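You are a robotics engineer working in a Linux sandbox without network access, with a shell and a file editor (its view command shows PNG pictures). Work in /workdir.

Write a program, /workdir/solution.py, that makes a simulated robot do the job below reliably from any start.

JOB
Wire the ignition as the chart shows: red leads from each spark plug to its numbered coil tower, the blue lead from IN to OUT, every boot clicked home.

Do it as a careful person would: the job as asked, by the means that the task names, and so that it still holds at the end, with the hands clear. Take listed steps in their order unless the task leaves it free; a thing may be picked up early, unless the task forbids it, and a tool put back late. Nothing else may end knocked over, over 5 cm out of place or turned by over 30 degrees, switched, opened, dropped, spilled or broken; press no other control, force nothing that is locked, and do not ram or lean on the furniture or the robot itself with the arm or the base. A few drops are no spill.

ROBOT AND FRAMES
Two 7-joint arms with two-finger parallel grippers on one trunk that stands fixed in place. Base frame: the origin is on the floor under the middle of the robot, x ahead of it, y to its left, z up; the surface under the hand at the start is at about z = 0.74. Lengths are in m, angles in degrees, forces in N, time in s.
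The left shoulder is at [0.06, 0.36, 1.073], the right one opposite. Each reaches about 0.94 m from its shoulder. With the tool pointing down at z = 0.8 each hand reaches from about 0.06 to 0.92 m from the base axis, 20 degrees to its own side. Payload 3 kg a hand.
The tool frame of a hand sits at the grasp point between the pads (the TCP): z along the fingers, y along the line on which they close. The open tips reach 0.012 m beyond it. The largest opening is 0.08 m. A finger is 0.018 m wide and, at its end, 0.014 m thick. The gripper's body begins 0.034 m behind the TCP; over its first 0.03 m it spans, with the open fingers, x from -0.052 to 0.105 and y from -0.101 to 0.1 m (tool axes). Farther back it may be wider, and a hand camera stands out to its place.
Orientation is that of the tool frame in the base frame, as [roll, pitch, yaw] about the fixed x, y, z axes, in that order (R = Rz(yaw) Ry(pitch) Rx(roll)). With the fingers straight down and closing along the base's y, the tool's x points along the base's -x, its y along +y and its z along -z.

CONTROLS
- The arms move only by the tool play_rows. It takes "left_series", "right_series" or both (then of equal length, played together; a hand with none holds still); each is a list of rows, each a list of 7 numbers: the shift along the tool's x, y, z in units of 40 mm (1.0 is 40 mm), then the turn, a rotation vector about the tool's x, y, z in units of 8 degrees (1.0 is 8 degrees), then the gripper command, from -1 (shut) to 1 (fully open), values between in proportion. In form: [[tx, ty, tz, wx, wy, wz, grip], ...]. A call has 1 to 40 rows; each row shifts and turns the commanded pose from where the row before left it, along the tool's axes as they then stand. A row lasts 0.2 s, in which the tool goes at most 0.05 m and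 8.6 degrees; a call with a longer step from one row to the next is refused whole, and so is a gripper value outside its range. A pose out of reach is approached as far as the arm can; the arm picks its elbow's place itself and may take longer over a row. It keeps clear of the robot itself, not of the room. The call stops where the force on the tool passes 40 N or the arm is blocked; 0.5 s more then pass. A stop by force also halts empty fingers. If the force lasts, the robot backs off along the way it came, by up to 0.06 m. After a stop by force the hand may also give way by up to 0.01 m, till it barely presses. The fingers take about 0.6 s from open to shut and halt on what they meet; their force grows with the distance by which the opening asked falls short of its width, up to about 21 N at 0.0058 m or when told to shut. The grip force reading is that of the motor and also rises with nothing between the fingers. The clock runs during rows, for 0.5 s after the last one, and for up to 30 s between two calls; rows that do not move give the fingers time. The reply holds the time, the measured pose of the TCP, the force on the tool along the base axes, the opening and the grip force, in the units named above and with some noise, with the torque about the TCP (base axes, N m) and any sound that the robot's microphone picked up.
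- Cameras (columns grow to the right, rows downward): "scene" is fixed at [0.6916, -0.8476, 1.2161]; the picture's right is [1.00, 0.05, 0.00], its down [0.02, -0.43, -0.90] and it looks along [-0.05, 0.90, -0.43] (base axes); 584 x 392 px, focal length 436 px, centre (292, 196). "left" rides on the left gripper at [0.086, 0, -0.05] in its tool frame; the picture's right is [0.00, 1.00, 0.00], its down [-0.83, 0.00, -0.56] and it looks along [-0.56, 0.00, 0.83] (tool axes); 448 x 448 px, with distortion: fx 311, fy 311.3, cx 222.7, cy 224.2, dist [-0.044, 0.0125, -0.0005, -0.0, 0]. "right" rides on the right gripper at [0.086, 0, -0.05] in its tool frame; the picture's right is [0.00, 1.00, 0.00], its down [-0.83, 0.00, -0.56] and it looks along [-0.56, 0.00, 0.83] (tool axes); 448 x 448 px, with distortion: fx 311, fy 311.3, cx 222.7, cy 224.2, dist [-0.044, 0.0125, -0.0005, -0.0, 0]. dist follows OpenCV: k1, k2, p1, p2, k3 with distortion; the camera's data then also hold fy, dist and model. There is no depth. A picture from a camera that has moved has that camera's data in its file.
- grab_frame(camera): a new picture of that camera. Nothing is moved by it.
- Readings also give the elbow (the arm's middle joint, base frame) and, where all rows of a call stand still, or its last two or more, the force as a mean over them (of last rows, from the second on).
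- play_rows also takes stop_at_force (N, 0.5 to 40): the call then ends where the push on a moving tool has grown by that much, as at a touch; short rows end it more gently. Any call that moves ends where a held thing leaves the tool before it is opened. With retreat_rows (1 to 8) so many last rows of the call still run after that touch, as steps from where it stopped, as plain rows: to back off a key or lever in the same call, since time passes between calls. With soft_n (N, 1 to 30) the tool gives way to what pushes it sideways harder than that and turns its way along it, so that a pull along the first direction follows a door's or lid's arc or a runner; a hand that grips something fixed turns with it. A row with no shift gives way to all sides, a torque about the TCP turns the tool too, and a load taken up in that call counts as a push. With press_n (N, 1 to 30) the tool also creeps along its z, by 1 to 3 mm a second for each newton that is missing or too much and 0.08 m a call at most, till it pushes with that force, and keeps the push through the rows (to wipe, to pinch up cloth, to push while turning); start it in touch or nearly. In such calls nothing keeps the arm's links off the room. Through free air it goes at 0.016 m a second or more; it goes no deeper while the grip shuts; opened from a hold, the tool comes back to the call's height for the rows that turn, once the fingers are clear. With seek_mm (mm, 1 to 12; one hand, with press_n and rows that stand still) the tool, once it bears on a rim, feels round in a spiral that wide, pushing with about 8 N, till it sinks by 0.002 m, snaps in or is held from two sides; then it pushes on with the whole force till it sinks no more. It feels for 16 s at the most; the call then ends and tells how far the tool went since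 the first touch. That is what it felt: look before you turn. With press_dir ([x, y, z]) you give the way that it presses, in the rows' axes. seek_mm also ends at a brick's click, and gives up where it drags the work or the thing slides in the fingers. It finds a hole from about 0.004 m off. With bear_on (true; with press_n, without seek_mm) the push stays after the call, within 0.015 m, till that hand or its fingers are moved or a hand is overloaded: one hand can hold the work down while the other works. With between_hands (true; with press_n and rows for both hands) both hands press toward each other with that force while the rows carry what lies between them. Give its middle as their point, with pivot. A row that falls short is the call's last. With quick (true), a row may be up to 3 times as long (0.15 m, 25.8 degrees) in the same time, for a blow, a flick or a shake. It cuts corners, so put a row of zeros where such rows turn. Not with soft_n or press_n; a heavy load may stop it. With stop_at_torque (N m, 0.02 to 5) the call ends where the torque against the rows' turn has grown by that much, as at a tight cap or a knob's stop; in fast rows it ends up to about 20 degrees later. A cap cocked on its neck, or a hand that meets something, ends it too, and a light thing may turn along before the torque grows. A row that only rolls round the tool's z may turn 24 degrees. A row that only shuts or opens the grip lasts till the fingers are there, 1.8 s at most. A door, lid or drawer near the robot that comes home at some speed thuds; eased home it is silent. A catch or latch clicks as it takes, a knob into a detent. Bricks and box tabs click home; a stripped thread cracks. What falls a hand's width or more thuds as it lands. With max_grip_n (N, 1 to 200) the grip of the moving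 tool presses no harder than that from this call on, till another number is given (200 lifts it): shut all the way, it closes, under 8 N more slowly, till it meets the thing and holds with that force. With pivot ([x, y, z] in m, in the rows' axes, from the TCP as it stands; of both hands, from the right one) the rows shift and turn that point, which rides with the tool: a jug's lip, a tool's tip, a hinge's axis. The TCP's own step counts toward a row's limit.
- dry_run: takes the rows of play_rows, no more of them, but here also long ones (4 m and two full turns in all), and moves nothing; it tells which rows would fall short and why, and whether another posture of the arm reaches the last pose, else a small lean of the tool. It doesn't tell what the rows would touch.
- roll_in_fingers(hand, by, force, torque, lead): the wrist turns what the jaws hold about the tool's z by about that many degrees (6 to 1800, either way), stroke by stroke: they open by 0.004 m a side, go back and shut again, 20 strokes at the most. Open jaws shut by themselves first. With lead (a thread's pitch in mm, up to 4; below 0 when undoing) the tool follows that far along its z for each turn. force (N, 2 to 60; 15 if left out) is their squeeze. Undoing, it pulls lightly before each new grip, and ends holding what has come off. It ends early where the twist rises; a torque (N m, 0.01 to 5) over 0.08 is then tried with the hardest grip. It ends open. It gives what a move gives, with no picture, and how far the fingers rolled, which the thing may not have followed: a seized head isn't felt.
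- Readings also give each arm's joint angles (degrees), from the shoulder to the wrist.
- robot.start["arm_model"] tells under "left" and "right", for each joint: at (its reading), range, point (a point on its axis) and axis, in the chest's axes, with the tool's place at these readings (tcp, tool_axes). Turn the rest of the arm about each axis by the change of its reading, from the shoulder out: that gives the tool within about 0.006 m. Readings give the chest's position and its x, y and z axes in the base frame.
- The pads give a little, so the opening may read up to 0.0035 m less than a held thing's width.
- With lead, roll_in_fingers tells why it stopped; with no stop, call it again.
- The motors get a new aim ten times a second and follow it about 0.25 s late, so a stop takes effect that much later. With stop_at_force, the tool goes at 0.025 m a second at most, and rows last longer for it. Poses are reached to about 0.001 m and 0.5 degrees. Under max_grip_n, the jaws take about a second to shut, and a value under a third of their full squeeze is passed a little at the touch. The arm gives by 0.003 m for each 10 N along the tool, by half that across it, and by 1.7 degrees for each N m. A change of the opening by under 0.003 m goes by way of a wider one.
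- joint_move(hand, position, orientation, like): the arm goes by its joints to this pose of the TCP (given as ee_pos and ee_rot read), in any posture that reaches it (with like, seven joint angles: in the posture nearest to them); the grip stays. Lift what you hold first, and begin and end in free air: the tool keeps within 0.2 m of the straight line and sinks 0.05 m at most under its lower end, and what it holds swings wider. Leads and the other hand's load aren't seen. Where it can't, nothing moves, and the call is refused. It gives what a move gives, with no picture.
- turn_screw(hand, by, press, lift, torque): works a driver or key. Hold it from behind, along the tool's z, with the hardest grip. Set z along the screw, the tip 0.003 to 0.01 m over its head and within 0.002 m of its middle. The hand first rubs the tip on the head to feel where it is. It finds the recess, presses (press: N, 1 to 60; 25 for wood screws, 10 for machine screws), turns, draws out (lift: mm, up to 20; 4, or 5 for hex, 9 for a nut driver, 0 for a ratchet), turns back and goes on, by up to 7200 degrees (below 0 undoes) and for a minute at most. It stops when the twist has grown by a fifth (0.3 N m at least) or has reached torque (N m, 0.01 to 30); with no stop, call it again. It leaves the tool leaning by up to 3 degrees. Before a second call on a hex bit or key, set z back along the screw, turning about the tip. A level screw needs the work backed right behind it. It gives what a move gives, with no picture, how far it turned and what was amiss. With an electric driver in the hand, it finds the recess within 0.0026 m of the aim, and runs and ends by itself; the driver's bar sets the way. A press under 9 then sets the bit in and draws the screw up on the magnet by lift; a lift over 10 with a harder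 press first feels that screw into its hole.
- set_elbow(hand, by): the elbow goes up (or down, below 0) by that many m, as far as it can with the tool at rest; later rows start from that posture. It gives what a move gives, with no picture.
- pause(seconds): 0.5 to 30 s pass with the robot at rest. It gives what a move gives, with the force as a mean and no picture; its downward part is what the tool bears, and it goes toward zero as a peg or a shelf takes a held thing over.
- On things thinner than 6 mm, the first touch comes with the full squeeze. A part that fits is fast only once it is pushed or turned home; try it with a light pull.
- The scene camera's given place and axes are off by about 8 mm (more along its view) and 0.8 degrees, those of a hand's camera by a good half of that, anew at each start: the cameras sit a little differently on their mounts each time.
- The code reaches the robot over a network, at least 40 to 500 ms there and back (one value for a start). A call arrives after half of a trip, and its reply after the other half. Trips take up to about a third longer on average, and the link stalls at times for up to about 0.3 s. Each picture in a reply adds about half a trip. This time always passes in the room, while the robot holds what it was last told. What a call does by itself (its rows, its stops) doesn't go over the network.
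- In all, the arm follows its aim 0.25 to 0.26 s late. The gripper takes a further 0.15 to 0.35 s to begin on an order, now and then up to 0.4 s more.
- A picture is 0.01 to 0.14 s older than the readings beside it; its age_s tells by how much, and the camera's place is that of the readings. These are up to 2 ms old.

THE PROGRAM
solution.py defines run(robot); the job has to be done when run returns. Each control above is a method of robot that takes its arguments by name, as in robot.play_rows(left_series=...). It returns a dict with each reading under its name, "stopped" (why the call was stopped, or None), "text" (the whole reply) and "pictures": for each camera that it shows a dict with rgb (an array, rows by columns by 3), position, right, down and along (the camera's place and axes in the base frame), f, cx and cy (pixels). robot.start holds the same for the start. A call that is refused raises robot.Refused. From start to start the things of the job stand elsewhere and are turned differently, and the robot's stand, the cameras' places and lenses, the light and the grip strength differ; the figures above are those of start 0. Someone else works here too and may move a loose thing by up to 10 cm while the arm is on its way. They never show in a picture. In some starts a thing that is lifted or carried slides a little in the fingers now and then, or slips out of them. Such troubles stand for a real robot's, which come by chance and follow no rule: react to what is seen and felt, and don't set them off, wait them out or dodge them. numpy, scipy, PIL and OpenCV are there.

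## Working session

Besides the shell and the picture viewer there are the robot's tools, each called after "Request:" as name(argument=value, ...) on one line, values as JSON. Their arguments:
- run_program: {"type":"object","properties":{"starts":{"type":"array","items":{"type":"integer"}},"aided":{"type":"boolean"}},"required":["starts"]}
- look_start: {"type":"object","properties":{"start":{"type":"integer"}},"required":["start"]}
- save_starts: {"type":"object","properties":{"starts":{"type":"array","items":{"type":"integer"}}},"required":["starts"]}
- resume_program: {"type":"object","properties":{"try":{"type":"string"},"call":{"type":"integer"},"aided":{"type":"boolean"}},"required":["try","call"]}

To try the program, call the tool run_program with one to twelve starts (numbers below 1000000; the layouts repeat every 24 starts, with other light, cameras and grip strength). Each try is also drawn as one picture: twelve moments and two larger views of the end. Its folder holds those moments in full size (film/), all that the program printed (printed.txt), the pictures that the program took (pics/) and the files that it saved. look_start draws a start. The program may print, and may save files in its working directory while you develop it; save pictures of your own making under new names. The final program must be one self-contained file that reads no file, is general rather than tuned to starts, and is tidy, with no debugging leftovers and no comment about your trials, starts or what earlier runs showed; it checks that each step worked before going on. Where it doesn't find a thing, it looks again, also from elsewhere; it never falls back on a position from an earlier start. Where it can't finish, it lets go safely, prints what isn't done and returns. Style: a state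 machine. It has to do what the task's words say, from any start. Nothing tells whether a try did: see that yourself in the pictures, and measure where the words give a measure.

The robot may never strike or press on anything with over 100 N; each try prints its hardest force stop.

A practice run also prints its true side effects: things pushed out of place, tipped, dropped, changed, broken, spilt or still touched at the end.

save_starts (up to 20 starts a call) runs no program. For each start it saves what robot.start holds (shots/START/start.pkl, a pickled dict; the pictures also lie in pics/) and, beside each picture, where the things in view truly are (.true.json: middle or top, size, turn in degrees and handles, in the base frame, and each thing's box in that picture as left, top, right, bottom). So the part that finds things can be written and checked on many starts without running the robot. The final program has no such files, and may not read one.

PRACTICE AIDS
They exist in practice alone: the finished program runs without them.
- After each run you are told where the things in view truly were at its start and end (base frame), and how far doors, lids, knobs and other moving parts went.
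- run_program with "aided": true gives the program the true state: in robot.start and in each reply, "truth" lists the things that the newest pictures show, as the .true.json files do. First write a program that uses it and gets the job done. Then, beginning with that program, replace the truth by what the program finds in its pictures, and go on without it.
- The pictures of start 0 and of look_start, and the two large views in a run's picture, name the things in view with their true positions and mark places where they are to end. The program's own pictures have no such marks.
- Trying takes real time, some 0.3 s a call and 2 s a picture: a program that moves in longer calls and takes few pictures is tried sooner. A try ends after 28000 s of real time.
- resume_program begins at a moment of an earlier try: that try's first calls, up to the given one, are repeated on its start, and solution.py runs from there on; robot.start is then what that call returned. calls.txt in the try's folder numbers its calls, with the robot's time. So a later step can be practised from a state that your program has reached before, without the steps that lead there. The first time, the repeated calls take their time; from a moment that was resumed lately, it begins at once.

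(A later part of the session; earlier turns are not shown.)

```bash
cd /workdir && cp -r src /tmp/src_025 && wc -l src/*.py && cat src/g_job.py
```

```text
   19 src/a_head.py
  249 src/b_rig.py
  149 src/c_board.py
  394 src/d_leads.py
   61 src/dev.py
  437 src/e_plan.py
  365 src/g_job.py
   26 src/x_apex.py
   20 src/x_collect.py
   18 src/x_drag.py
    6 src/x_edge.py
    8 src/x_go.py
   11 src/x_hook.py
   25 src/x_settle.py
   12 src/x_state.py
 1800 total


# ----------------------------------------------------------------------------- the job

CLEAR_Z = TABLE_Z + 0.17
HOVER = 0.06
STAND_OFF = HOME + 0.028  # the mouth is then clear of the post's tip
BOOT_GRIP, CABLE_GRIP = 200, 4  # held lightly, a cable can roll between the pads as it is laid down
MOST_MOVES = 70


class State(Enum):
    FIND_BOARD = auto()
    SURVEY = auto()
    PLAN = auto()
    APPROACH = auto()
    GRASP = auto()
    PULL_OFF = auto()
    LAY_DOWN = auto()
    CHECK_EDGE = auto()
    INSPECT = auto()
    INSERT = auto()
    PUSH = auto()
    TUG = auto()
    PUSH_FROM_BEHIND = auto()
    LET_GO = auto()
    FINISH = auto()
    DONE = auto()


class Job:
    """One method for each state; each returns the next state."""

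    def __init__(self, robot):
        self.rig = Rig(robot)
        self.board = None
        self.leads = []
        self.filled, self.clicked = set(), set()
        self.tried = []  # where the fingers have been since the last click
        self.vain_looks = 0
        self.unplugged = []  # posts from which a boot had to come off again
        self.moves_made = 0
        self.move = None
        self.held = None  # the boot between the fingers, in the tool's frame
        self.misses = 0

    def park(self, hand):
        pose = pose_at([0.47, 0.46 * SIDE[hand], 1.02])
        if self.rig.miss(hand, pose) > 0.01:
            self.rig.swing(hand, pose)

    def look_at(self, hand, target, distance, yaw, tilt):
        self.rig.move(hand, pose_looking_at(target, distance, yaw * SIDE[hand], tilt), rest=2)
        return self.rig.look(hand)

    def look_again(self, state):
        self.vain_looks += 1
        return state if self.vain_looks < 5 else State.FINISH

    def find_board(self):
        """Read the numerals on both blocks, and fit the board and the cameras' mounts to them."""
        MARK('board')
        views, rows, farther = [], {}, 0.015 * self.vain_looks
        for hand, posts in (("right", TOWERS), ("left", PLUGS)):
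            self.park(OTHER[hand])
            for x, y in product((0.83, 0.73), (0.12, 0.22, 0.0)):
                views.append(self.look_at(hand, np.array([x, y * SIDE[hand], BLOCK_TOP_Z]), 0.26 + farther, 0, 0))
                rows[hand] = find_row(views[-1], posts)
                if rows[hand]:
                    break
            else:
                return self.look_again(State.FIND_BOARD)
            middle = np.mean([numeral.point for numeral in rows[hand]], axis=0) - [0.012, 0, 0]
            views += [self.look_at(hand, middle, distance + farther, yaw, tilt)
                      for distance, yaw, tilt in ((0.23, -40, 12), (0.21, 0, 30), (0.23, 35, 14))]
        self.board = board_from_rows(rows["left"], rows["right"])
        if not (self.board and calibrate(self.board, list(self.rig.cameras.values()), views)):
            for camera in self.rig.cameras.values():
                camera.correct(np.zeros(6))
            return self.look_again(State.FIND_BOARD)
        self.vain_looks = 0
        MARK('calibrated', CALIBRATED(self))
        return State.SURVEY

    def survey(self):
        """Look over the table with both hands' cameras: which posts are filled, and how do the leads lie?"""
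        MARK('survey')
        rig, board = self.rig, self.board
        aside = 0.03 * (-1) ** self.vain_looks * min(self.vain_looks, 2)
        stations = [{hand: pose_looking_at(board.to_base([-0.155, y + aside - 0.48 * (hand == "right"), TABLE_Z]),
                                           0.38, board.yaw, tilt + 3 * self.vain_looks) for hand in HANDS}
                    for y, tilt in ((0.17, -22), (0.05, 4), (-0.07, -22), (-0.19, 4))]
        if rig.tcp("left")[1] + rig.tcp("right")[1] < 0:
            stations.reverse()
        if self.move:
            rig.swing(self.move.hand, stations[0][self.move.hand])
        shots = []
        for station in stations:
            rig.opening = dict.fromkeys(HANDS, 0.08)
            rig.move_both({hand: [pose] for hand, pose in station.items()}, rest=2)
            shots += [Colours(rig.look(hand), board) for hand in HANDS]
        self.filled = {post for post in range(len(POST_Y)) if is_filled(board, shots, post)}
        if rig.sounds.count("pop") > len(self.clicked - self.filled):
            self.clicked.clear()  # some boot came loose but still sits on its post
        self.clicked &= self.filled
        SAY('  heard', rig.sounds)
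        rig.sounds.clear()
        self.leads = [lead for colour in LEAD_COUNT for lead in find_leads(board, shots, colour, self.filled)]
        MARK('leads', LEADS(self.leads))
        return State.PLAN

    def choose_move(self):
        planner = Planner(self.board, self.leads, self.tried, self.unplugged)
        for lead in self.leads:
            for end in lead.ends:
                if end.post in self.filled - self.clicked:
                    grasp = planner.seated_grasp(lead, end)
                    return replace(grasp, post=end.post, goal=grasp.pose)
        return planner.next_move(sure=self.vain_looks > 0)

    def plan(self):
        if len(self.clicked) == len(POST_Y) or self.moves_made >= MOST_MOVES:
            return State.FINISH
        self.move = self.choose_move()
        MARK('move', MOVE(self.move))
        if not self.move:
            self.tried.clear()
            return self.look_again(State.SURVEY)
        self.moves_made += 1
        self.vain_looks = self.misses = 0
        self.tried.append(self.move.pose[:3])
        return State.APPROACH

    def approach(self):
        """Hover over the grasp and see that the thing is still there."""
        rig, move = self.rig, self.move
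        self.park(OTHER[move.hand])
        rig.opening[move.hand] = move.opening
        hover = shifted(move.pose, HOVER * UP)
        if not (rig.swing(move.hand, lifted(hover, CLEAR_Z)) and rig.move(move.hand, hover, step=0.03, rest=2)):
            return self.setback("no way there")
        if move.boot and move.boot.post is not None:
            return State.GRASP
        MARK('hover')
        shot = Colours(rig.look(move.hand), self.board)
        if move.boot:
            boot = search_boot([shot], move.boot, [0.002, 0.002, 0.0, 5.0, 0.0], 6)
            shift, turn, seen = boot.middle - move.boot.middle, wrap(boot.yaw - move.boot.yaw), boot.score > 0.45
        else:
            (shift, seen), turn = cable_shift(shot, move.lead, move.pose), 0.0
        SAY('  hover', np.round(shift * 1e3, 1), round(turn), seen, move.boot and round(boot.score, 2))
        if not seen or np.linalg.norm(shift) > 0.009 or abs(turn) > 15:
            return self.setback("not where it was")
        across = heading(move.pose[3] + 90)
        move.pose = move.pose + pose_at(across * (shift @ across), turn)
        return State.GRASP

    def report(self, trouble):
        print(f"{self.move.hand} hand, {self.move.lead.colour} lead: {trouble}")

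    def setback(self, reason):
        self.report(reason + "; looking again")
        return State.LET_GO

    def holding(self):
        gap = self.rig.gap(self.move.hand)
        return 0.0145 < gap < 0.02 if self.move.boot else 0.0015 < gap < 0.01

    def grasp(self):
        rig, move = self.rig, self.move
        free = rig.move(move.hand, move.pose, step=0.005, rest=1, stop_at_force=6)
        SAY('  down', np.round((rig.pose(move.hand) - move.pose) * [1e3, 1e3, 1e3, 1, 1, 1], 1), rig.force(move.hand))
        if rig.tcp(move.hand)[2] > move.pose[2] + 0.0035:
            return self.setback("something is in the fingers' way")
        if not free or rig.tcp(move.hand)[2] < lowest_tcp(move.pose[4]) + 0.0005:
            rig.move(move.hand, shifted(rig.aim[move.hand], 0.0008 * UP))  # the fingertips must not bear on the table
        rig.set_opening(move.hand, 0.015 if move.boot else 0.004, 0.0, max_grip_n=BOOT_GRIP if move.boot else CABLE_GRIP)
        SAY('  gap', rig.gap(move.hand), rig.reading[move.hand + '_grasp_force'], rig.force(move.hand))
        if not self.holding():
            return self.setback("missed")
        seated = move.boot and move.boot.post is not None
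        if move.post is None:
            return State.PULL_OFF if seated else State.LAY_DOWN
        axes = rig.tool_axes(move.hand)
        self.held = Boot(move.boot.colour, (move.boot.middle - rig.tcp(move.hand)) @ axes * [1, 0, 1],
                         unit(move.boot.axis @ axes * [1, 0, 1]))
        return State.PUSH if seated else State.INSPECT

    def pull_off(self):
        """Take a boot off its post again."""
        move = self.move
        self.unplugged.append(move.boot.post)
        pulled = self.rig.move(move.hand, shifted(move.pose, -0.04 * heading(self.board.yaw)), step=0.003,
                               stop_at_force=25)
        return State.LAY_DOWN if pulled and self.holding() else self.setback("it didn't come off")

    def lay_down(self):
        rig, move = self.rig, self.move
        over, *down = move.route
        if move.overhanging:  # pulled up along the table's front, a boot would catch under the edge
            depth = self.board.to_local(rig.tcp(move.hand))[0] - TABLE_FRONT
            outside = shifted(rig.aim[move.hand], -(depth + 0.02) * heading(self.board.yaw))
            rig.move(move.hand, lifted(outside, TABLE_Z + 0.06), lifted(outside, over[2]), stop_at_force=12)
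        carried = (rig.move(move.hand, lifted(rig.aim[move.hand], over[2]), over, step=0.025, rest=4 * bool(down))
                   and rig.move(move.hand, *down, shifted(move.goal, 0.025 * UP), step=0.012))
        here = rig.aim[move.hand]
        rig.move(move.hand, pose_at([*here[:2], move.goal[2]], *here[3:]), step=0.005, stop_at_force=4)
        SAY('  laid', carried, np.round((rig.tcp(move.hand) - move.goal[:3]) * 1e3), rig.gap(move.hand))
        if not (carried and self.holding()):
            return self.setback("it is no longer gripped" if carried else "it caught on something")
        return State.LET_GO if move.boot else State.CHECK_EDGE

    def check_edge(self):
        """Before a cable is let go near the table's front, the other hand looks whether a leg hangs over."""
        move, board = self.move, self.board
        x, y, _ = board.to_local(move.goal[:3])
        if x > TABLE_FRONT + 0.11 or self.misses >= 3:
            return State.LET_GO
        MARK('edge')
        view = self.look_at(OTHER[move.hand], board.to_base([TABLE_FRONT, y, TABLE_Z]), 0.5, -75, 14)
        self.park(OTHER[move.hand])
        places, lengths = Colours(view, board).overhang(move.lead.colour)
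        others = lead_balls([lead for lead in self.leads if lead is not move.lead])
        own = (gaps(places, others) > 0.025) & (gaps(places, move.goal[None]) < 0.28)
        SAY('  overhang', round(lengths[own].sum() * 1e3), round(lengths.sum() * 1e3))
        return self.lay_again("it hangs over the edge") if lengths[own].sum() > 0.008 else State.LET_GO

    def lay_again(self, reason):
        self.report(reason + "; laying it down again")
        move = self.move
        self.misses += 1
        depth = self.board.to_local(move.goal[:3])[0] - TABLE_FRONT
        move.overhanging = depth < 0.11 and len(move.route) > 1
        inward = heading(self.board.yaw) * np.clip(0.12 - depth, 0, 0.02)
        move.goal, move.route = shifted(move.goal, inward), [shifted(pose, inward) for pose in move.route]
        return State.LAY_DOWN

    def put_back(self, reason):
        self.report(reason + "; putting it back")
        move = self.move
        move.goal, move.route = shifted(move.pose, 0.002 * UP), [lifted(move.pose, CARRY_Z)]
        return State.LAY_DOWN

    def facing_post(self, distance, tilt=None):
        """The pose that holds the boot's mouth in line with its post, its middle so far from the board."""
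        pose = pose_at(np.zeros(3), self.move.goal[3], self.move.goal[4] if tilt is None else tilt)
        socket = self.held.middle + 0.018 * self.held.axis
        return shifted(pose, self.board.before_post(self.move.post, distance - 0.018) - axes_of(pose) @ socket)

    def distance_left(self):
        """How far the held boot is from home."""
        return (self.facing_post(HOME)[:3] - self.rig.tcp(self.move.hand)) @ heading(self.board.yaw)

    def inspect(self):
        """Hold the boot up before its post, where the other hand's camera sees how it sits in the fingers."""
        rig, move, board = self.rig, self.move, self.board
        hand, facing = move.hand, -np.sign(self.held.axis[0])
        place = board.to_base([-0.135, np.clip(POST_Y[move.post], -0.47, -0.02), CARRY_Z + 0.01])
        upright = pose_at(place, *move.goal[3:5])
        rig.move(hand, lifted(rig.aim[hand], CARRY_Z), upright, step=0.025)
        if not self.holding():
            return self.setback("it slipped out")
        watch = pose_looking_at(place, 0.29, board.yaw + 90 * SIDE[hand], 20)
        aside = shifted(watch, [-0.08, -0.2 * SIDE[hand], 0.0])
        rig.move_both({hand: [pose_at(place, *move.goal[3:5], -28 * SIDE[hand] * facing)],
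                       OTHER[hand]: [aside, watch]}, rest=2)
        MARK('inspect', (hand, BOOT(self.held), rig.tcp(hand), rig.tool_axes(hand)))
        seen = boot_in_fingers(Colours(rig.look(OTHER[hand]), board), rig.tcp(hand), rig.tool_axes(hand), self.held)
        HELD(self, seen)
        rig.move_both({hand: [upright], OTHER[hand]: [aside]})
        if not self.holding():
            return self.setback("it slipped out")
        if seen.score > 0.5:
            self.held = seen
        leans = [lean for lean in range(5, 28)
                 if reach_cost(hand, self.facing_post(HOME - 0.005, facing * lean)) < np.inf]
        lean = min(leans, key=lambda value: abs(value - self.held.pitch), default=np.inf)
        if abs(lean - self.held.pitch) > 10 or self.held.middle @ self.held.axis < -0.009:
            return self.put_back("it sits askew in the fingers")
        move.goal[4] = facing * lean
        return State.INSERT

    def insert(self):
        rig, hand = self.rig, self.move.hand
        before = self.facing_post(STAND_OFF)
        rig.move(hand, lifted(self.facing_post(STAND_OFF + 0.01), CARRY_Z - 0.015), before, step=0.02, rest=2)
        SAY('  pre', np.round((rig.pose(hand) - before) * [1e3, 1e3, 1e3, 1, 1, 1], 1))
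        rig.settle_at(hand, before)
        SAY('  pre', np.round((rig.pose(hand) - before) * [1e3, 1e3, 1e3, 1, 1, 1], 1))
        if not self.holding():
            return self.setback("it slipped out")
        rig.move(hand, self.facing_post(HOME), step=0.002, stop_at_force=6)
        SAY('  in', round(self.distance_left() * 1e3, 1), rig.force(hand), rig.sounds)
        if self.distance_left() < 0.009 or "snap" in rig.sounds:
            return State.PUSH
        rig.move(hand, self.facing_post(STAND_OFF + 0.01), step=0.008)
        self.misses += 1
        return State.INSPECT if self.misses < 3 else self.put_back("it doesn't find the post")

    def push(self):
        rig, hand = self.rig, self.move.hand
        if "snap" not in rig.sounds:
            rig.move(hand, self.facing_post(HOME - 0.010), step=0.001, stop_at_force=24)
            SAY('  push', round(self.distance_left() * 1e3, 1), rig.force(hand), rig.sounds)
            rig.move(hand, rig.pose(hand), step=0.004)
        return self.home() if "snap" in rig.sounds else State.TUG

    def home(self):
        self.clicked.add(self.move.post)
        self.tried.clear()
        return State.LET_GO

    def tug(self):
        """No click was heard: a light pull tells whether the boot is fast."""
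        rig, hand = self.rig, self.move.hand
        start = rig.aim[hand]
        gave = rig.move(hand, shifted(start, -0.007 * heading(self.board.yaw)), step=0.0004, stop_at_force=4.5)
        SAY('  tug', gave, np.round((rig.tcp(hand) - start[:3]) * 1e3, 1), rig.force(hand), rig.sounds)
        if not gave and "pop" not in rig.sounds and self.holding():
            return self.home()
        rig.move(hand, start, step=0.002, stop_at_force=10)
        return State.PUSH_FROM_BEHIND

    def push_from_behind(self):
        """With the fingers shut round the cable, push on the boot's end."""
        rig, move = self.rig, self.move
        rig.set_opening(move.hand, 0.026)
        behind = pose_at(self.board.before_post(move.post, HOME + 0.038), *rig.aim[move.hand][3:5])
        rig.move(move.hand, behind, step=0.01)
        rig.set_opening(move.hand, 0.0)
        SAY('  behind', rig.gap(move.hand), rig.force(move.hand))
        rig.move(move.hand, shifted(behind, 0.02 * heading(self.board.yaw)), step=0.001, stop_at_force=28)
        SAY('  push2', np.round((rig.tcp(move.hand) - behind[:3]) * 1e3, 1), rig.gap(move.hand), rig.force(move.hand), rig.sounds)
        rig.move(move.hand, rig.pose(move.hand), step=0.004)
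        return self.home() if "snap" in rig.sounds else self.setback("no click")

    def let_go(self):
        """Open and draw back; a cable that stays hooked on a finger is shut in and laid down again."""
        rig, hand = self.rig, self.move.hand
        here, shut = rig.aim[hand], rig.opening[hand] == 0.0
        if shut:
            between_posts = self.board.to_local(here[:3])[0] > -0.08
            rig.set_opening(hand, min(rig.gap(hand) + 0.004, 0.028), 0.032 if between_posts else 0.048)
        MARK('letgo')
        for height, step in ((here[2] + 0.035, 0.012), (CLEAR_Z, 0.045)):
            rig.move(hand, lifted(rig.aim[hand], height), step=step)
            if shut and not self.move.boot and self.misses < 5 and Colours(rig.look(hand), self.board).lead_on_fingers():
                rig.set_opening(hand, 0.0)
                return self.lay_again("it hangs on a finger")
        return State.SURVEY

    def finish(self):
        self.rig.move_both({hand: [pose_at([0.5, 0.22 * SIDE[hand], 1.08], tilt=12)] for hand in HANDS})
        names = [f"spark plug {number} to tower {number}" for number in range(1, 5)] + ["IN to OUT"]
        pairs = self.board.pairs() if self.board else [(None,)] * len(names)
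        open_jobs = [name for name, pair in zip(names, pairs) if not self.clicked.issuperset(pair)]
        print("Not done: " + ", ".join(open_jobs) if open_jobs else "All five leads are wired and clicked home.")
        SAY('END filled', sorted(self.filled), 'clicked', sorted(self.clicked), 'moves', self.moves_made)
        return State.DONE


def run(robot):
    job, state = Job(robot), State.FIND_BOARD
    while state is not State.DONE:
        state = getattr(job, state.name.lower())()
```

```bash
cd /workdir && cat runs/025_start1/say.txt | cut -c1-220 | head -300
```

```text
  heard []
S0 t=43 #32 r[0.92,0.89]c14 r[0.96,0.94]c15 r[0.94,0.88]c15 r[0.99,0.98]c15 b[1.00,0.91]c12
> right red carry-90 (0.607 -0.103 0.752 y0 t0) op20 c0.0 -> (0.645 -0.305 0.754 y-2 t0)
  hover [ 0.  -0.9  0. ] 0 True None
  down [ 0.1 -0.5  0.2 -0.1 -0.   0.2] [-0.6  0.3 -0.3]
  gap 0.0062 5.0 [ 0.7 -1.  -0.2]
  laid True [-0. -1.  1.] 0.0064
  heard []
S1 t=110 #59 r[0.96,0.91]c14 r[0.92,0.88]c15 r[0.95,0.88]c15 r[1.01,1.00]c15 b[0.99,0.94]c11
> left red carry-90 (0.741 0.058 0.754 y11 t14) op20 c1.3 -> (0.625 0.495 0.756 y-180 t14)
  hover [ 0.2 -1.   0. ] 0 True None
  down [ 0.  -1.1 -0.3  0.1 -0.2  0. ] [-0.4 -0.9  1.7]
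  gap 0.007 3.5 [ 0.2 -0.2 -0.3]
  laid True [ 0. -0. -0.] 0.0063
  overhang 0 11
  heard []
S2 t=188 #91 r[0.93,0.87]c14 r[1.01,1.01]c15 r[0.98,0.96]c16 r[0.93,0.92]c16 b[0.99,0.94]c12
> right red carry80 (0.740 -0.275 0.752 y-2 t0) op20 c0.2 -> (0.595 -0.200 0.754 y-18 t0)
  hover [0.  0.5 0. ] 0 True None
  down [-0.1  0.4  0.5 -0.1 -0.1  0.1] [ 0.4 -0.4 -0.8]
  gap 0.0077 4.0 [-0.9  0.3  0.2]
  laid True [ 1. -1.  2.] 0.007
  overhang 0 0
  heard []
S3 t=257 #121 r[0.98,0.91]c14 r[0.94,0.89]c15 r[0.93,0.92]c15 r[0.98,0.96]c17 b[1.02,0.99]c12
> right red PLUG7 (0.665 -0.014 0.755 y84 t13) op36 c0.0 -> (0.796 -0.180 0.795 y0 t13)
  hover [1.1 0.8 0. ] -1 True 0.85
  down [ 0.1  0.9  0.4 -0.2 -0.2 -0.1] [-0.3 -0.5 -0.5]
  gap 0.0175 20.6 [-1.9 -0.1 -1.4]
  inspect 0.89 seen-held [0.1 0. ] 0 | true-seen [ 0.1  0.2 -0.1] 1
  pre [ 0.7 -1.1 -0.3 -0.2 -0.1  0. ]
  pre [-0.   0.2 -0.3 -0.2 -0.1  0. ]
  in 0.6 [-1.4 -2.2 -2.6] []
  push -1.7 [-0.8 -2.8 -0.9] ['snap']
  heard ['snap']
S4 t=326 #152 r[P7,0.98]c12 r[0.95,0.90]c15 r[0.92,0.90]c16 r[0.99,0.96]c16 b[1.01,0.99]c12
> left red PLUG2 (0.597 -0.002 0.755 y-100 t-13) op36 c0.6 -> (0.796 0.085 0.795 y-180 t-13)
  hover [ 0.8 -0.9  0. ] 0 True 0.87
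  down [-0.1 -0.1  1.   0.2 -0.   0. ] [-1.  -0.5 -0.4]
  gap 0.0166 19.7 [ 0.7 -0.9  0.1]
  inspect 0.86 seen-held [ 0.  -0.4] 1 | true-seen [-0.6  0.2 -0.9] 1
  pre [-1.2  0.6  0.9  0.2  0.3 -0.1]
  pre [ 0.4  0.4 -0.1 -0.2 -0.2  0.1]
  in -0.6 [-2.6  0.9 -2.6] ['snap']
  heard ['snap']
S5 t=388 #181 r[P2,P7]c12 r[0.95,0.91]c15 r[0.99,0.96]c16 r[0.92,0.91]c16 b[1.01,0.99]c12
> left red carry90 (0.634 0.495 0.752 y-16 t0) op20 c4.1 -> (0.605 -0.145 0.754 y-190 t0)
  hover [-0.2 -0.8  0. ] 0 True None
  down [ 0.1  0.2  1.8 -0.1 -0.1 -0.1] [ 0.  -0.5  0.4]
  gap 0.0057 18.6 [ 0.9 -0.2 -0.8]
  laid True [-0.  1.  1.] 0.0071
  overhang 0 0
  heard []
S6 t=462 #211 r[P2,P7]c12 r[0.99,0.96]c14 r[0.94,0.89]c15 r[0.93,0.92]c16 b[1.03,1.00]c12
> right red PLUG6 (0.631 0.055 0.755 y93 t18) op36 c0.3 -> (0.796 -0.135 0.795 y0 t18)
  hover [0.6 1.2 0. ] -1 True 0.85
  down [ 1.2  0.4 -0.   0.2  0.2  0.1] [ 0.1 -0.4  1.3]
  gap 0.0173 21.1 [ 0.6 -0.5 -0.3]
  inspect 0.87 seen-held [ 0.4 -0.4] 0 | true-seen [ 0.2  0.1 -0.1] 1
  pre [ 0.5  0.  -0.1 -0.   0.  -0.1]
  pre [ 0.5  0.  -0.1 -0.   0.  -0.1]
  in 0.9 [-2.6  0.7 -0.9] []
  push -1.8 [-1.  -0.2  0.1] []
  tug False [-1.9 -0.6  0.1] [-1.7  0.6 -2.1] []
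  heard []
S7 t=532 #242 r[P2,P7]c12 r[P6,0.95]c12 r[0.94,0.89]c15 r[0.91,0.90]c17 b[1.01,0.99]c12
> left red PLUG1 (0.557 0.048 0.755 y-85 t-13) op36 c0.6 -> (0.796 0.145 0.795 y-180 t-13)
  hover [-0.3 -0.6  0. ] 0 True 0.83
  down [-0.9  0.4  0.5  0.2 -0.1  0.2] [-1.1  1.  -0.3]
  gap 0.0169 20.8 [-0.1  0.3  0.5]
  inspect 0.91 seen-held [ 0.  -0.7] 0 | true-seen [-0.1 -0.4 -0. ] -0
  pre [ 0.9 -1.3 -0.7  0.4 -0.   0.1]
  pre [ 0.3 -0.1  0.1 -0.1  0.4  0. ]
  in 0.3 [-4.6 -0.5  0.5] []
  push -3.3 [-22.6   3.2   4.1] ['snap']
  heard ['snap']
S8 t=603 #275 r[P1,0.91]c12 r[P2,P7]c12 r[0.97,0.94]c15 r[0.89,0.80]c16 b[1.00,0.99]c12
> right red PLUG6 (0.675 -0.048 0.756 y-53 t23) op23 c1.4 -> (0.796 -0.135 0.795 y0 t23)
  hover [ 1.5 -2.3  0. ] 1 True 0.83
  down [-0.5  0.2 -0.4 -0.2  0.   0.1] [ 0.4 -0.1 -0.1]
  gap 0.0167 18.9 [0.6 0.7 0.1]
  inspect 0.87 seen-held [-0.6 -1.2] 2 | true-seen [ 0.3 -0.1  0.3] -1
  pre [ 0.3 -0.2 -0.4 -0.1 -0.1 -0.2]
  pre [ 0.3 -0.2 -0.4 -0.1 -0.1 -0.2]
  in 7.3 [-0.2  1.4 -0.2] []
  push -1.2 [-0.9 -0.3 -0.4] []
  tug True [-6.9 -0.3  0.6] [-0.6  0.5  0.1] []
  behind 0.0169 [0.3 0.7 0.4]
  push2 [19.7 -0.2  1. ] 0.0169 [-7.3  0.1  2.6] []
right hand, red lead: no click; looking again
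  heard []
S9 t=685 #312 r[P1,0.86]c11 r[P2,P7]c12 r[0.97,0.93]c15 r[0.88,0.82]c16 b[0.99,0.99]c12
NO MOVE
  heard []
S10 t=706 #324 r[P1,0.88]c11 r[P2,P7]c13 r[0.95,0.89]c15 r[0.90,0.81]c16 b[0.99,0.90]c12
> left red RElay (0.786 0.145 0.800 y0 t14) op30 c-0.7 -> (0.595 -0.035 0.756 y-65 t14)
  down [ 0.6 -0.5 -0.2  0.2  0.   0. ] [0.8 0.4 0.1]
  gap 0.0171 20.6 [0.8 2.8 0.7]
  laid True [-0.  1.  1.] 0.0171
  heard ['pop']
S11 t=755 #349 r[P2,P7]c12 r[0.91,0.85]c13 r[0.94,0.89]c15 r[0.91,0.88]c16 b[1.01,1.00]c12
> right red carry90 (0.507 0.087 0.752 y64 t0) op20 c2.0 -> (0.605 -0.135 0.754 y195 t0)
  hover [ 0.2 -0.1  0. ] 0 True None
  down [ 0.  -0.2 -0.2  0.1 -0.1  0. ] [ 0.  -0.4  2.2]
  gap 0.0073 5.0 [-0.3 -0.2  0. ]
  laid True [-0.  1.  0.] 0.0069
  overhang 0 0
  heard []
S12 t=827 #380 r[P2,P7]c11 r[0.94,0.88]c14 r[0.97,0.93]c15 r[0.91,0.90]c16 b[1.00,0.99]c12
> right red PLUG6 (0.632 0.069 0.755 y94 t18) op36 c0.9 -> (0.796 -0.135 0.795 y0 t18)
  hover [0.2 1.7 0. ] 0 True 0.85
  down [-0.2 -0.4  0.1  0.2 -0.2  0.1] [-1.  -0.2  0.1]
  gap 0.0176 20.7 [-1.  -0.1  0. ]
  inspect 0.88 seen-held [ 0.1 -0.2] 0 | true-seen [ 0.3 -0.6 -0.1] 1
  pre [-1.3 -0.1  1.3  0.   0.1  0.2]
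  pre [ 0.1  0.4 -0.2  0.1  0.  -0.3]
  in 0.6 [-1.9 -1.3  1.9] []
  push -1.4 [ 0.  -0.7 -0.1] []
  tug True [-6.5 -1.2 -0.2] [-0.3  1.4  1.1] []
  behind 0.0059 [-0.1  0.9  0. ]
  push2 [3.4 0.5 1.2] 0.0058 [-5.1 -0.4  3.7] ['snap']
  heard ['snap']
S13 t=913 #418 r[P6,0.95]c11 r[P2,P7]c12 r[0.95,0.92]c15 r[0.90,0.88]c16 b[1.01,0.99]c11
> left red PLUG1 (0.565 0.068 0.755 y-86 t-13) op36 c0.6 -> (0.796 0.145 0.795 y-180 t-13)
  hover [ 0.  -1.1  0. ] -3 True 0.83
  down [-0.  -0.3  0.9  0.1 -0.2 -0.2] [ 0.  -0.1  0. ]
  gap 0.0171 20.7 [ 0.6 -0.2  1.2]
  inspect 0.90 seen-held [-0.6 -0.7] 0 | true-seen [-0.1 -0.   0.3] -1
  pre [ 0.2  1.   0.4 -0.1  0.1 -0.1]
  pre [-0.  -0.5  0.   0.4 -0.2  0.1]
  in 1.2 [-1.1  2.7 -0.8] []
  push -2.5 [-23.    4.7   2. ] ['snap']
  heard ['snap']
S14 t=984 #450 r[P1,P6]c11 r[P2,P7]c12 r[0.97,0.91]c14 r[0.92,0.78]c15 b[1.01,0.99]c12
> left red carry85 (0.783 0.363 0.752 y-22 t0) op20 c4.9 -> (0.590 -0.075 0.754 y-196 t0)
  hover [-0.2 -0.5  0. ] 0 True None
  down [ 0.4  0.8  0.9 -0.1 -0.2 -0.1] [ 0.1  0.2 -0.4]
  gap 0.0062 4.2 [0.3 0.4 0.4]
  laid True [0. 1. 1.] 0.0063
  overhang 0 0
  heard []
S15 t=1056 #480 r[P2,P7]c11 r[P1,P6]c12 r[0.95,0.93]c14 r[0.94,0.89]c15 b[1.02,1.00]c12
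> right red PLUG4 (0.637 0.110 0.755 y80 t18) op36 c1.2 -> (0.796 -0.045 0.795 y0 t18)
  hover [0.6 0.1 0. ] 2 True 0.87
  down [-0.6 -0.4 -0.5 -0.2 -0.2 -0.1] [-0.4 -0.7  1.1]
  gap 0.0174 20.9 [-0.6 -0.6  0. ]
  inspect 0.85 seen-held [ 0.8 -0.3] -1 | true-seen [ 0.3 -0.3 -0.3] -0
  pre [ 0.9  0.8  0.2  0.1  0.1 -0.1]
  pre [-0.6 -0.6 -0.1  0.   0.1  0.2]
  in 0.8 [-0.6  2.4 -1.2] []
  push -2.2 [ 3.8  2.6 -2.1] ['snap']
  heard ['snap']
S16 t=1127 #514 r[P4,0.97]c11 r[P2,P7]c12 r[P1,P6]c12 r[0.97,0.93]c15 b[1.00,0.99]c12
> left red PLUG0 (0.570 0.130 0.755 y-95 t-13) op36 c0.6 -> (0.796 0.205 0.795 y-180 t-13)
  hover [-0.2 -0.9  0. ] 2 True 0.86
  down [ 0.3  0.6 -0.1 -0.1  0.2  0.1] [ 0.1 -1.3  0.3]
  gap 0.0173 20.9 [0.5 0.4 0.8]
  inspect 0.93 seen-held [-0.6 -1. ] 0 | true-seen [ 0.  -0.8  0.2] 0
  pre [ 0.5  1.2 -1.   0.3  0.2  0. ]
  pre [-0.  -0.1 -0.1 -0.   0.2  0.1]
  in 0.3 [-1.8  0.7 -0.4] []
  push -5.1 [-20.3   2.9   3.3] ['snap']
  heard ['snap']
S17 t=1199 #547 r[P0,P4]c11 r[P2,P7]c12 r[P1,P6]c12 r[0.97,0.93]c15 b[1.01,0.98]c12
> right red carry-85 (0.639 -0.304 0.752 y-4 t0) op20 c5.3 -> (0.590 0.045 0.754 y-2 t0)
  hover [0.  0.1 0. ] 0 True None
  down [ 1.3  0.4 -0.1 -0.   0.1  0. ] [-0.4 -0.5  1.2]
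  gap 0.0062 4.5 [-0.3 -0.4  0.1]
  laid True [-0. -1.  2.] 0.0062
  overhang 0 408
  heard []
S18 t=1266 #578 r[P2,P7]c12 r[P0,P4]c12 r[P1,P6]c12 r[0.98,0.95]c14 b[1.00,0.98]c12
> left red PLUG3 (0.646 -0.153 0.756 y-83 t23) op36 c1.7 -> (0.796 0.025 0.795 y0 t23)
  hover [ 0.4 -1.6  0. ] 0 True 0.87
  down [-0.6  0.2  0.2  0.1 -0.2  0.5] [0.2 0.  2.6]
  gap 0.0175 20.9 [-0.6 -0.2  2.3]
  inspect 0.89 seen-held [ 0.6 -0.2] 0 | true-seen [ 0.3  0.1 -0.9] 0
  pre [-0.7  0.1 -0.2 -0.   0.1  0. ]
  pre [ 1.  -0.6 -0.6 -0.   0.1  0. ]
  in -0.3 [2.6 0.8 1.1] ['snap']
  heard ['snap']
S19 t=1328 #609 r[P3,1.00]c11 r[P1,P6]c12 r[P0,P4]c12 r[P2,P7]c12 b[1.01,0.99]c12
> right red PLUG5 (0.565 -0.158 0.755 y88 t-13) op36 c0.6 -> (0.796 -0.090 0.795 y180 t-13)
  hover [ 0.7 -0.7  0. ] 1 True 0.84
  down [ 0.4  0.3  0.7 -0.2 -0.1  0.1] [ 1.3  0.3 -0.9]
  gap 0.017 18.6 [ 1.2  0.4 -0.2]
  inspect 0.89 seen-held [ 0.7 -0.7] -1 | true-seen [ 0.2 -0.1 -0.7] -1
  pre [-0.6  0.1  0.4 -0.3 -0.1  0.1]
  pre [ 0.6  0.9  0.5  0.1 -0.2  0.1]
  in 0.3 [-2.9  3.3 -2.5] []
  push -3.4 [-21.8  -2.    2.8] ['snap']
  heard ['snap']
S20 t=1398 #642 r[P3,P5]c10 r[P0,P4]c11 r[P1,P6]c12 r[P2,P7]c12 b[1.00,0.98]c12
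> right blue carry-80 (0.762 -0.479 0.752 y2 t0) op20 c0.4 -> (0.610 -0.215 0.754 y185 t0)
  hover [-0.   0.1  0. ] 0 True None
  down [-0.7  0.2  0.6 -0.2 -0.2  0. ] [-0.5 -0.3 -1.1]
  gap 0.0046 5.2 [ 0.3 -0.7  0. ]
  laid True [-0.  1.  1.] 0.0046
  overhang 0 0
  heard []
S21 t=1464 #672 r[P3,P5]c11 r[P1,P6]c11 r[P2,P7]c11 r[P0,P4]c12 b[1.07,1.02]c9
> right blue PLUG8 (0.677 -0.347 0.755 y-76 t13) op36 c0.0 -> (0.796 -0.225 0.795 y0 t13)
  hover [-0.2  0.1  0. ] -1 True 0.88
  down [ 0.2  0.8  0.1 -0.1  0.2  0.1] [ 0.1  0.5 -0.4]
  gap 0.0174 20.8 [-1.   0.6  0.7]
  inspect 0.84 seen-held [-1.4 -0.1] -1 | true-seen [ 1.2 -0.2 -0.4] -1
  pre [ 0.7  0.3 -0.4 -0.3  0.3 -0.2]
  pre [-0.2 -0.8 -0.4 -0.3  0.   0.4]
  in 0.4 [-1.3  0.9  0.3] []
  push -2.9 [-0.1  0.7  1.4] ['snap']
  heard ['snap']
S22 t=1533 #705 r[P0,P4]c11 r[P2,P7]c12 r[P1,P6]c12 r[P3,P5]c13 b[P8,1.06]c9
> right blue PLUG9 (0.590 -0.362 0.755 y-99 t8) op36 c0.3 -> (0.796 -0.310 0.795 y0 t8)
  hover [-0.3 -1.1  0. ] 0 True 0.88
  down [ 0.5 -0.6  0.4  0.2  0.   0.1] [0.9 1.  0.5]
  gap 0.0173 21.6 [-0.3 -0.6 -0.7]
  inspect 0.80 seen-held [-1.4 -1. ] -1 | true-seen [ 0.3 -0.2 -0.2] -1
  pre [-0.6  1.4 -1.6 -0.1  0.2  0. ]
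  pre [ 0.1 -1.   0.3  0.1  0.2  0. ]
  in 0.4 [-1.   0.6  0.2] []
  push -5.8 [-18.8  -0.1   3.1] ['snap']
  heard ['snap']
S23 t=1600 #738 r[P2,P7]c12 r[P3,P5]c12 r[P0,P4]c12 r[P1,P6]c12 b[P8,P9]c9
All five leads are wired and clicked home.
END filled [0, 1, 2, 3, 4, 5, 6, 7, 8, 9] clicked [0, 1, 2, 3, 4, 5, 6, 7, 8, 9] moves 22
```

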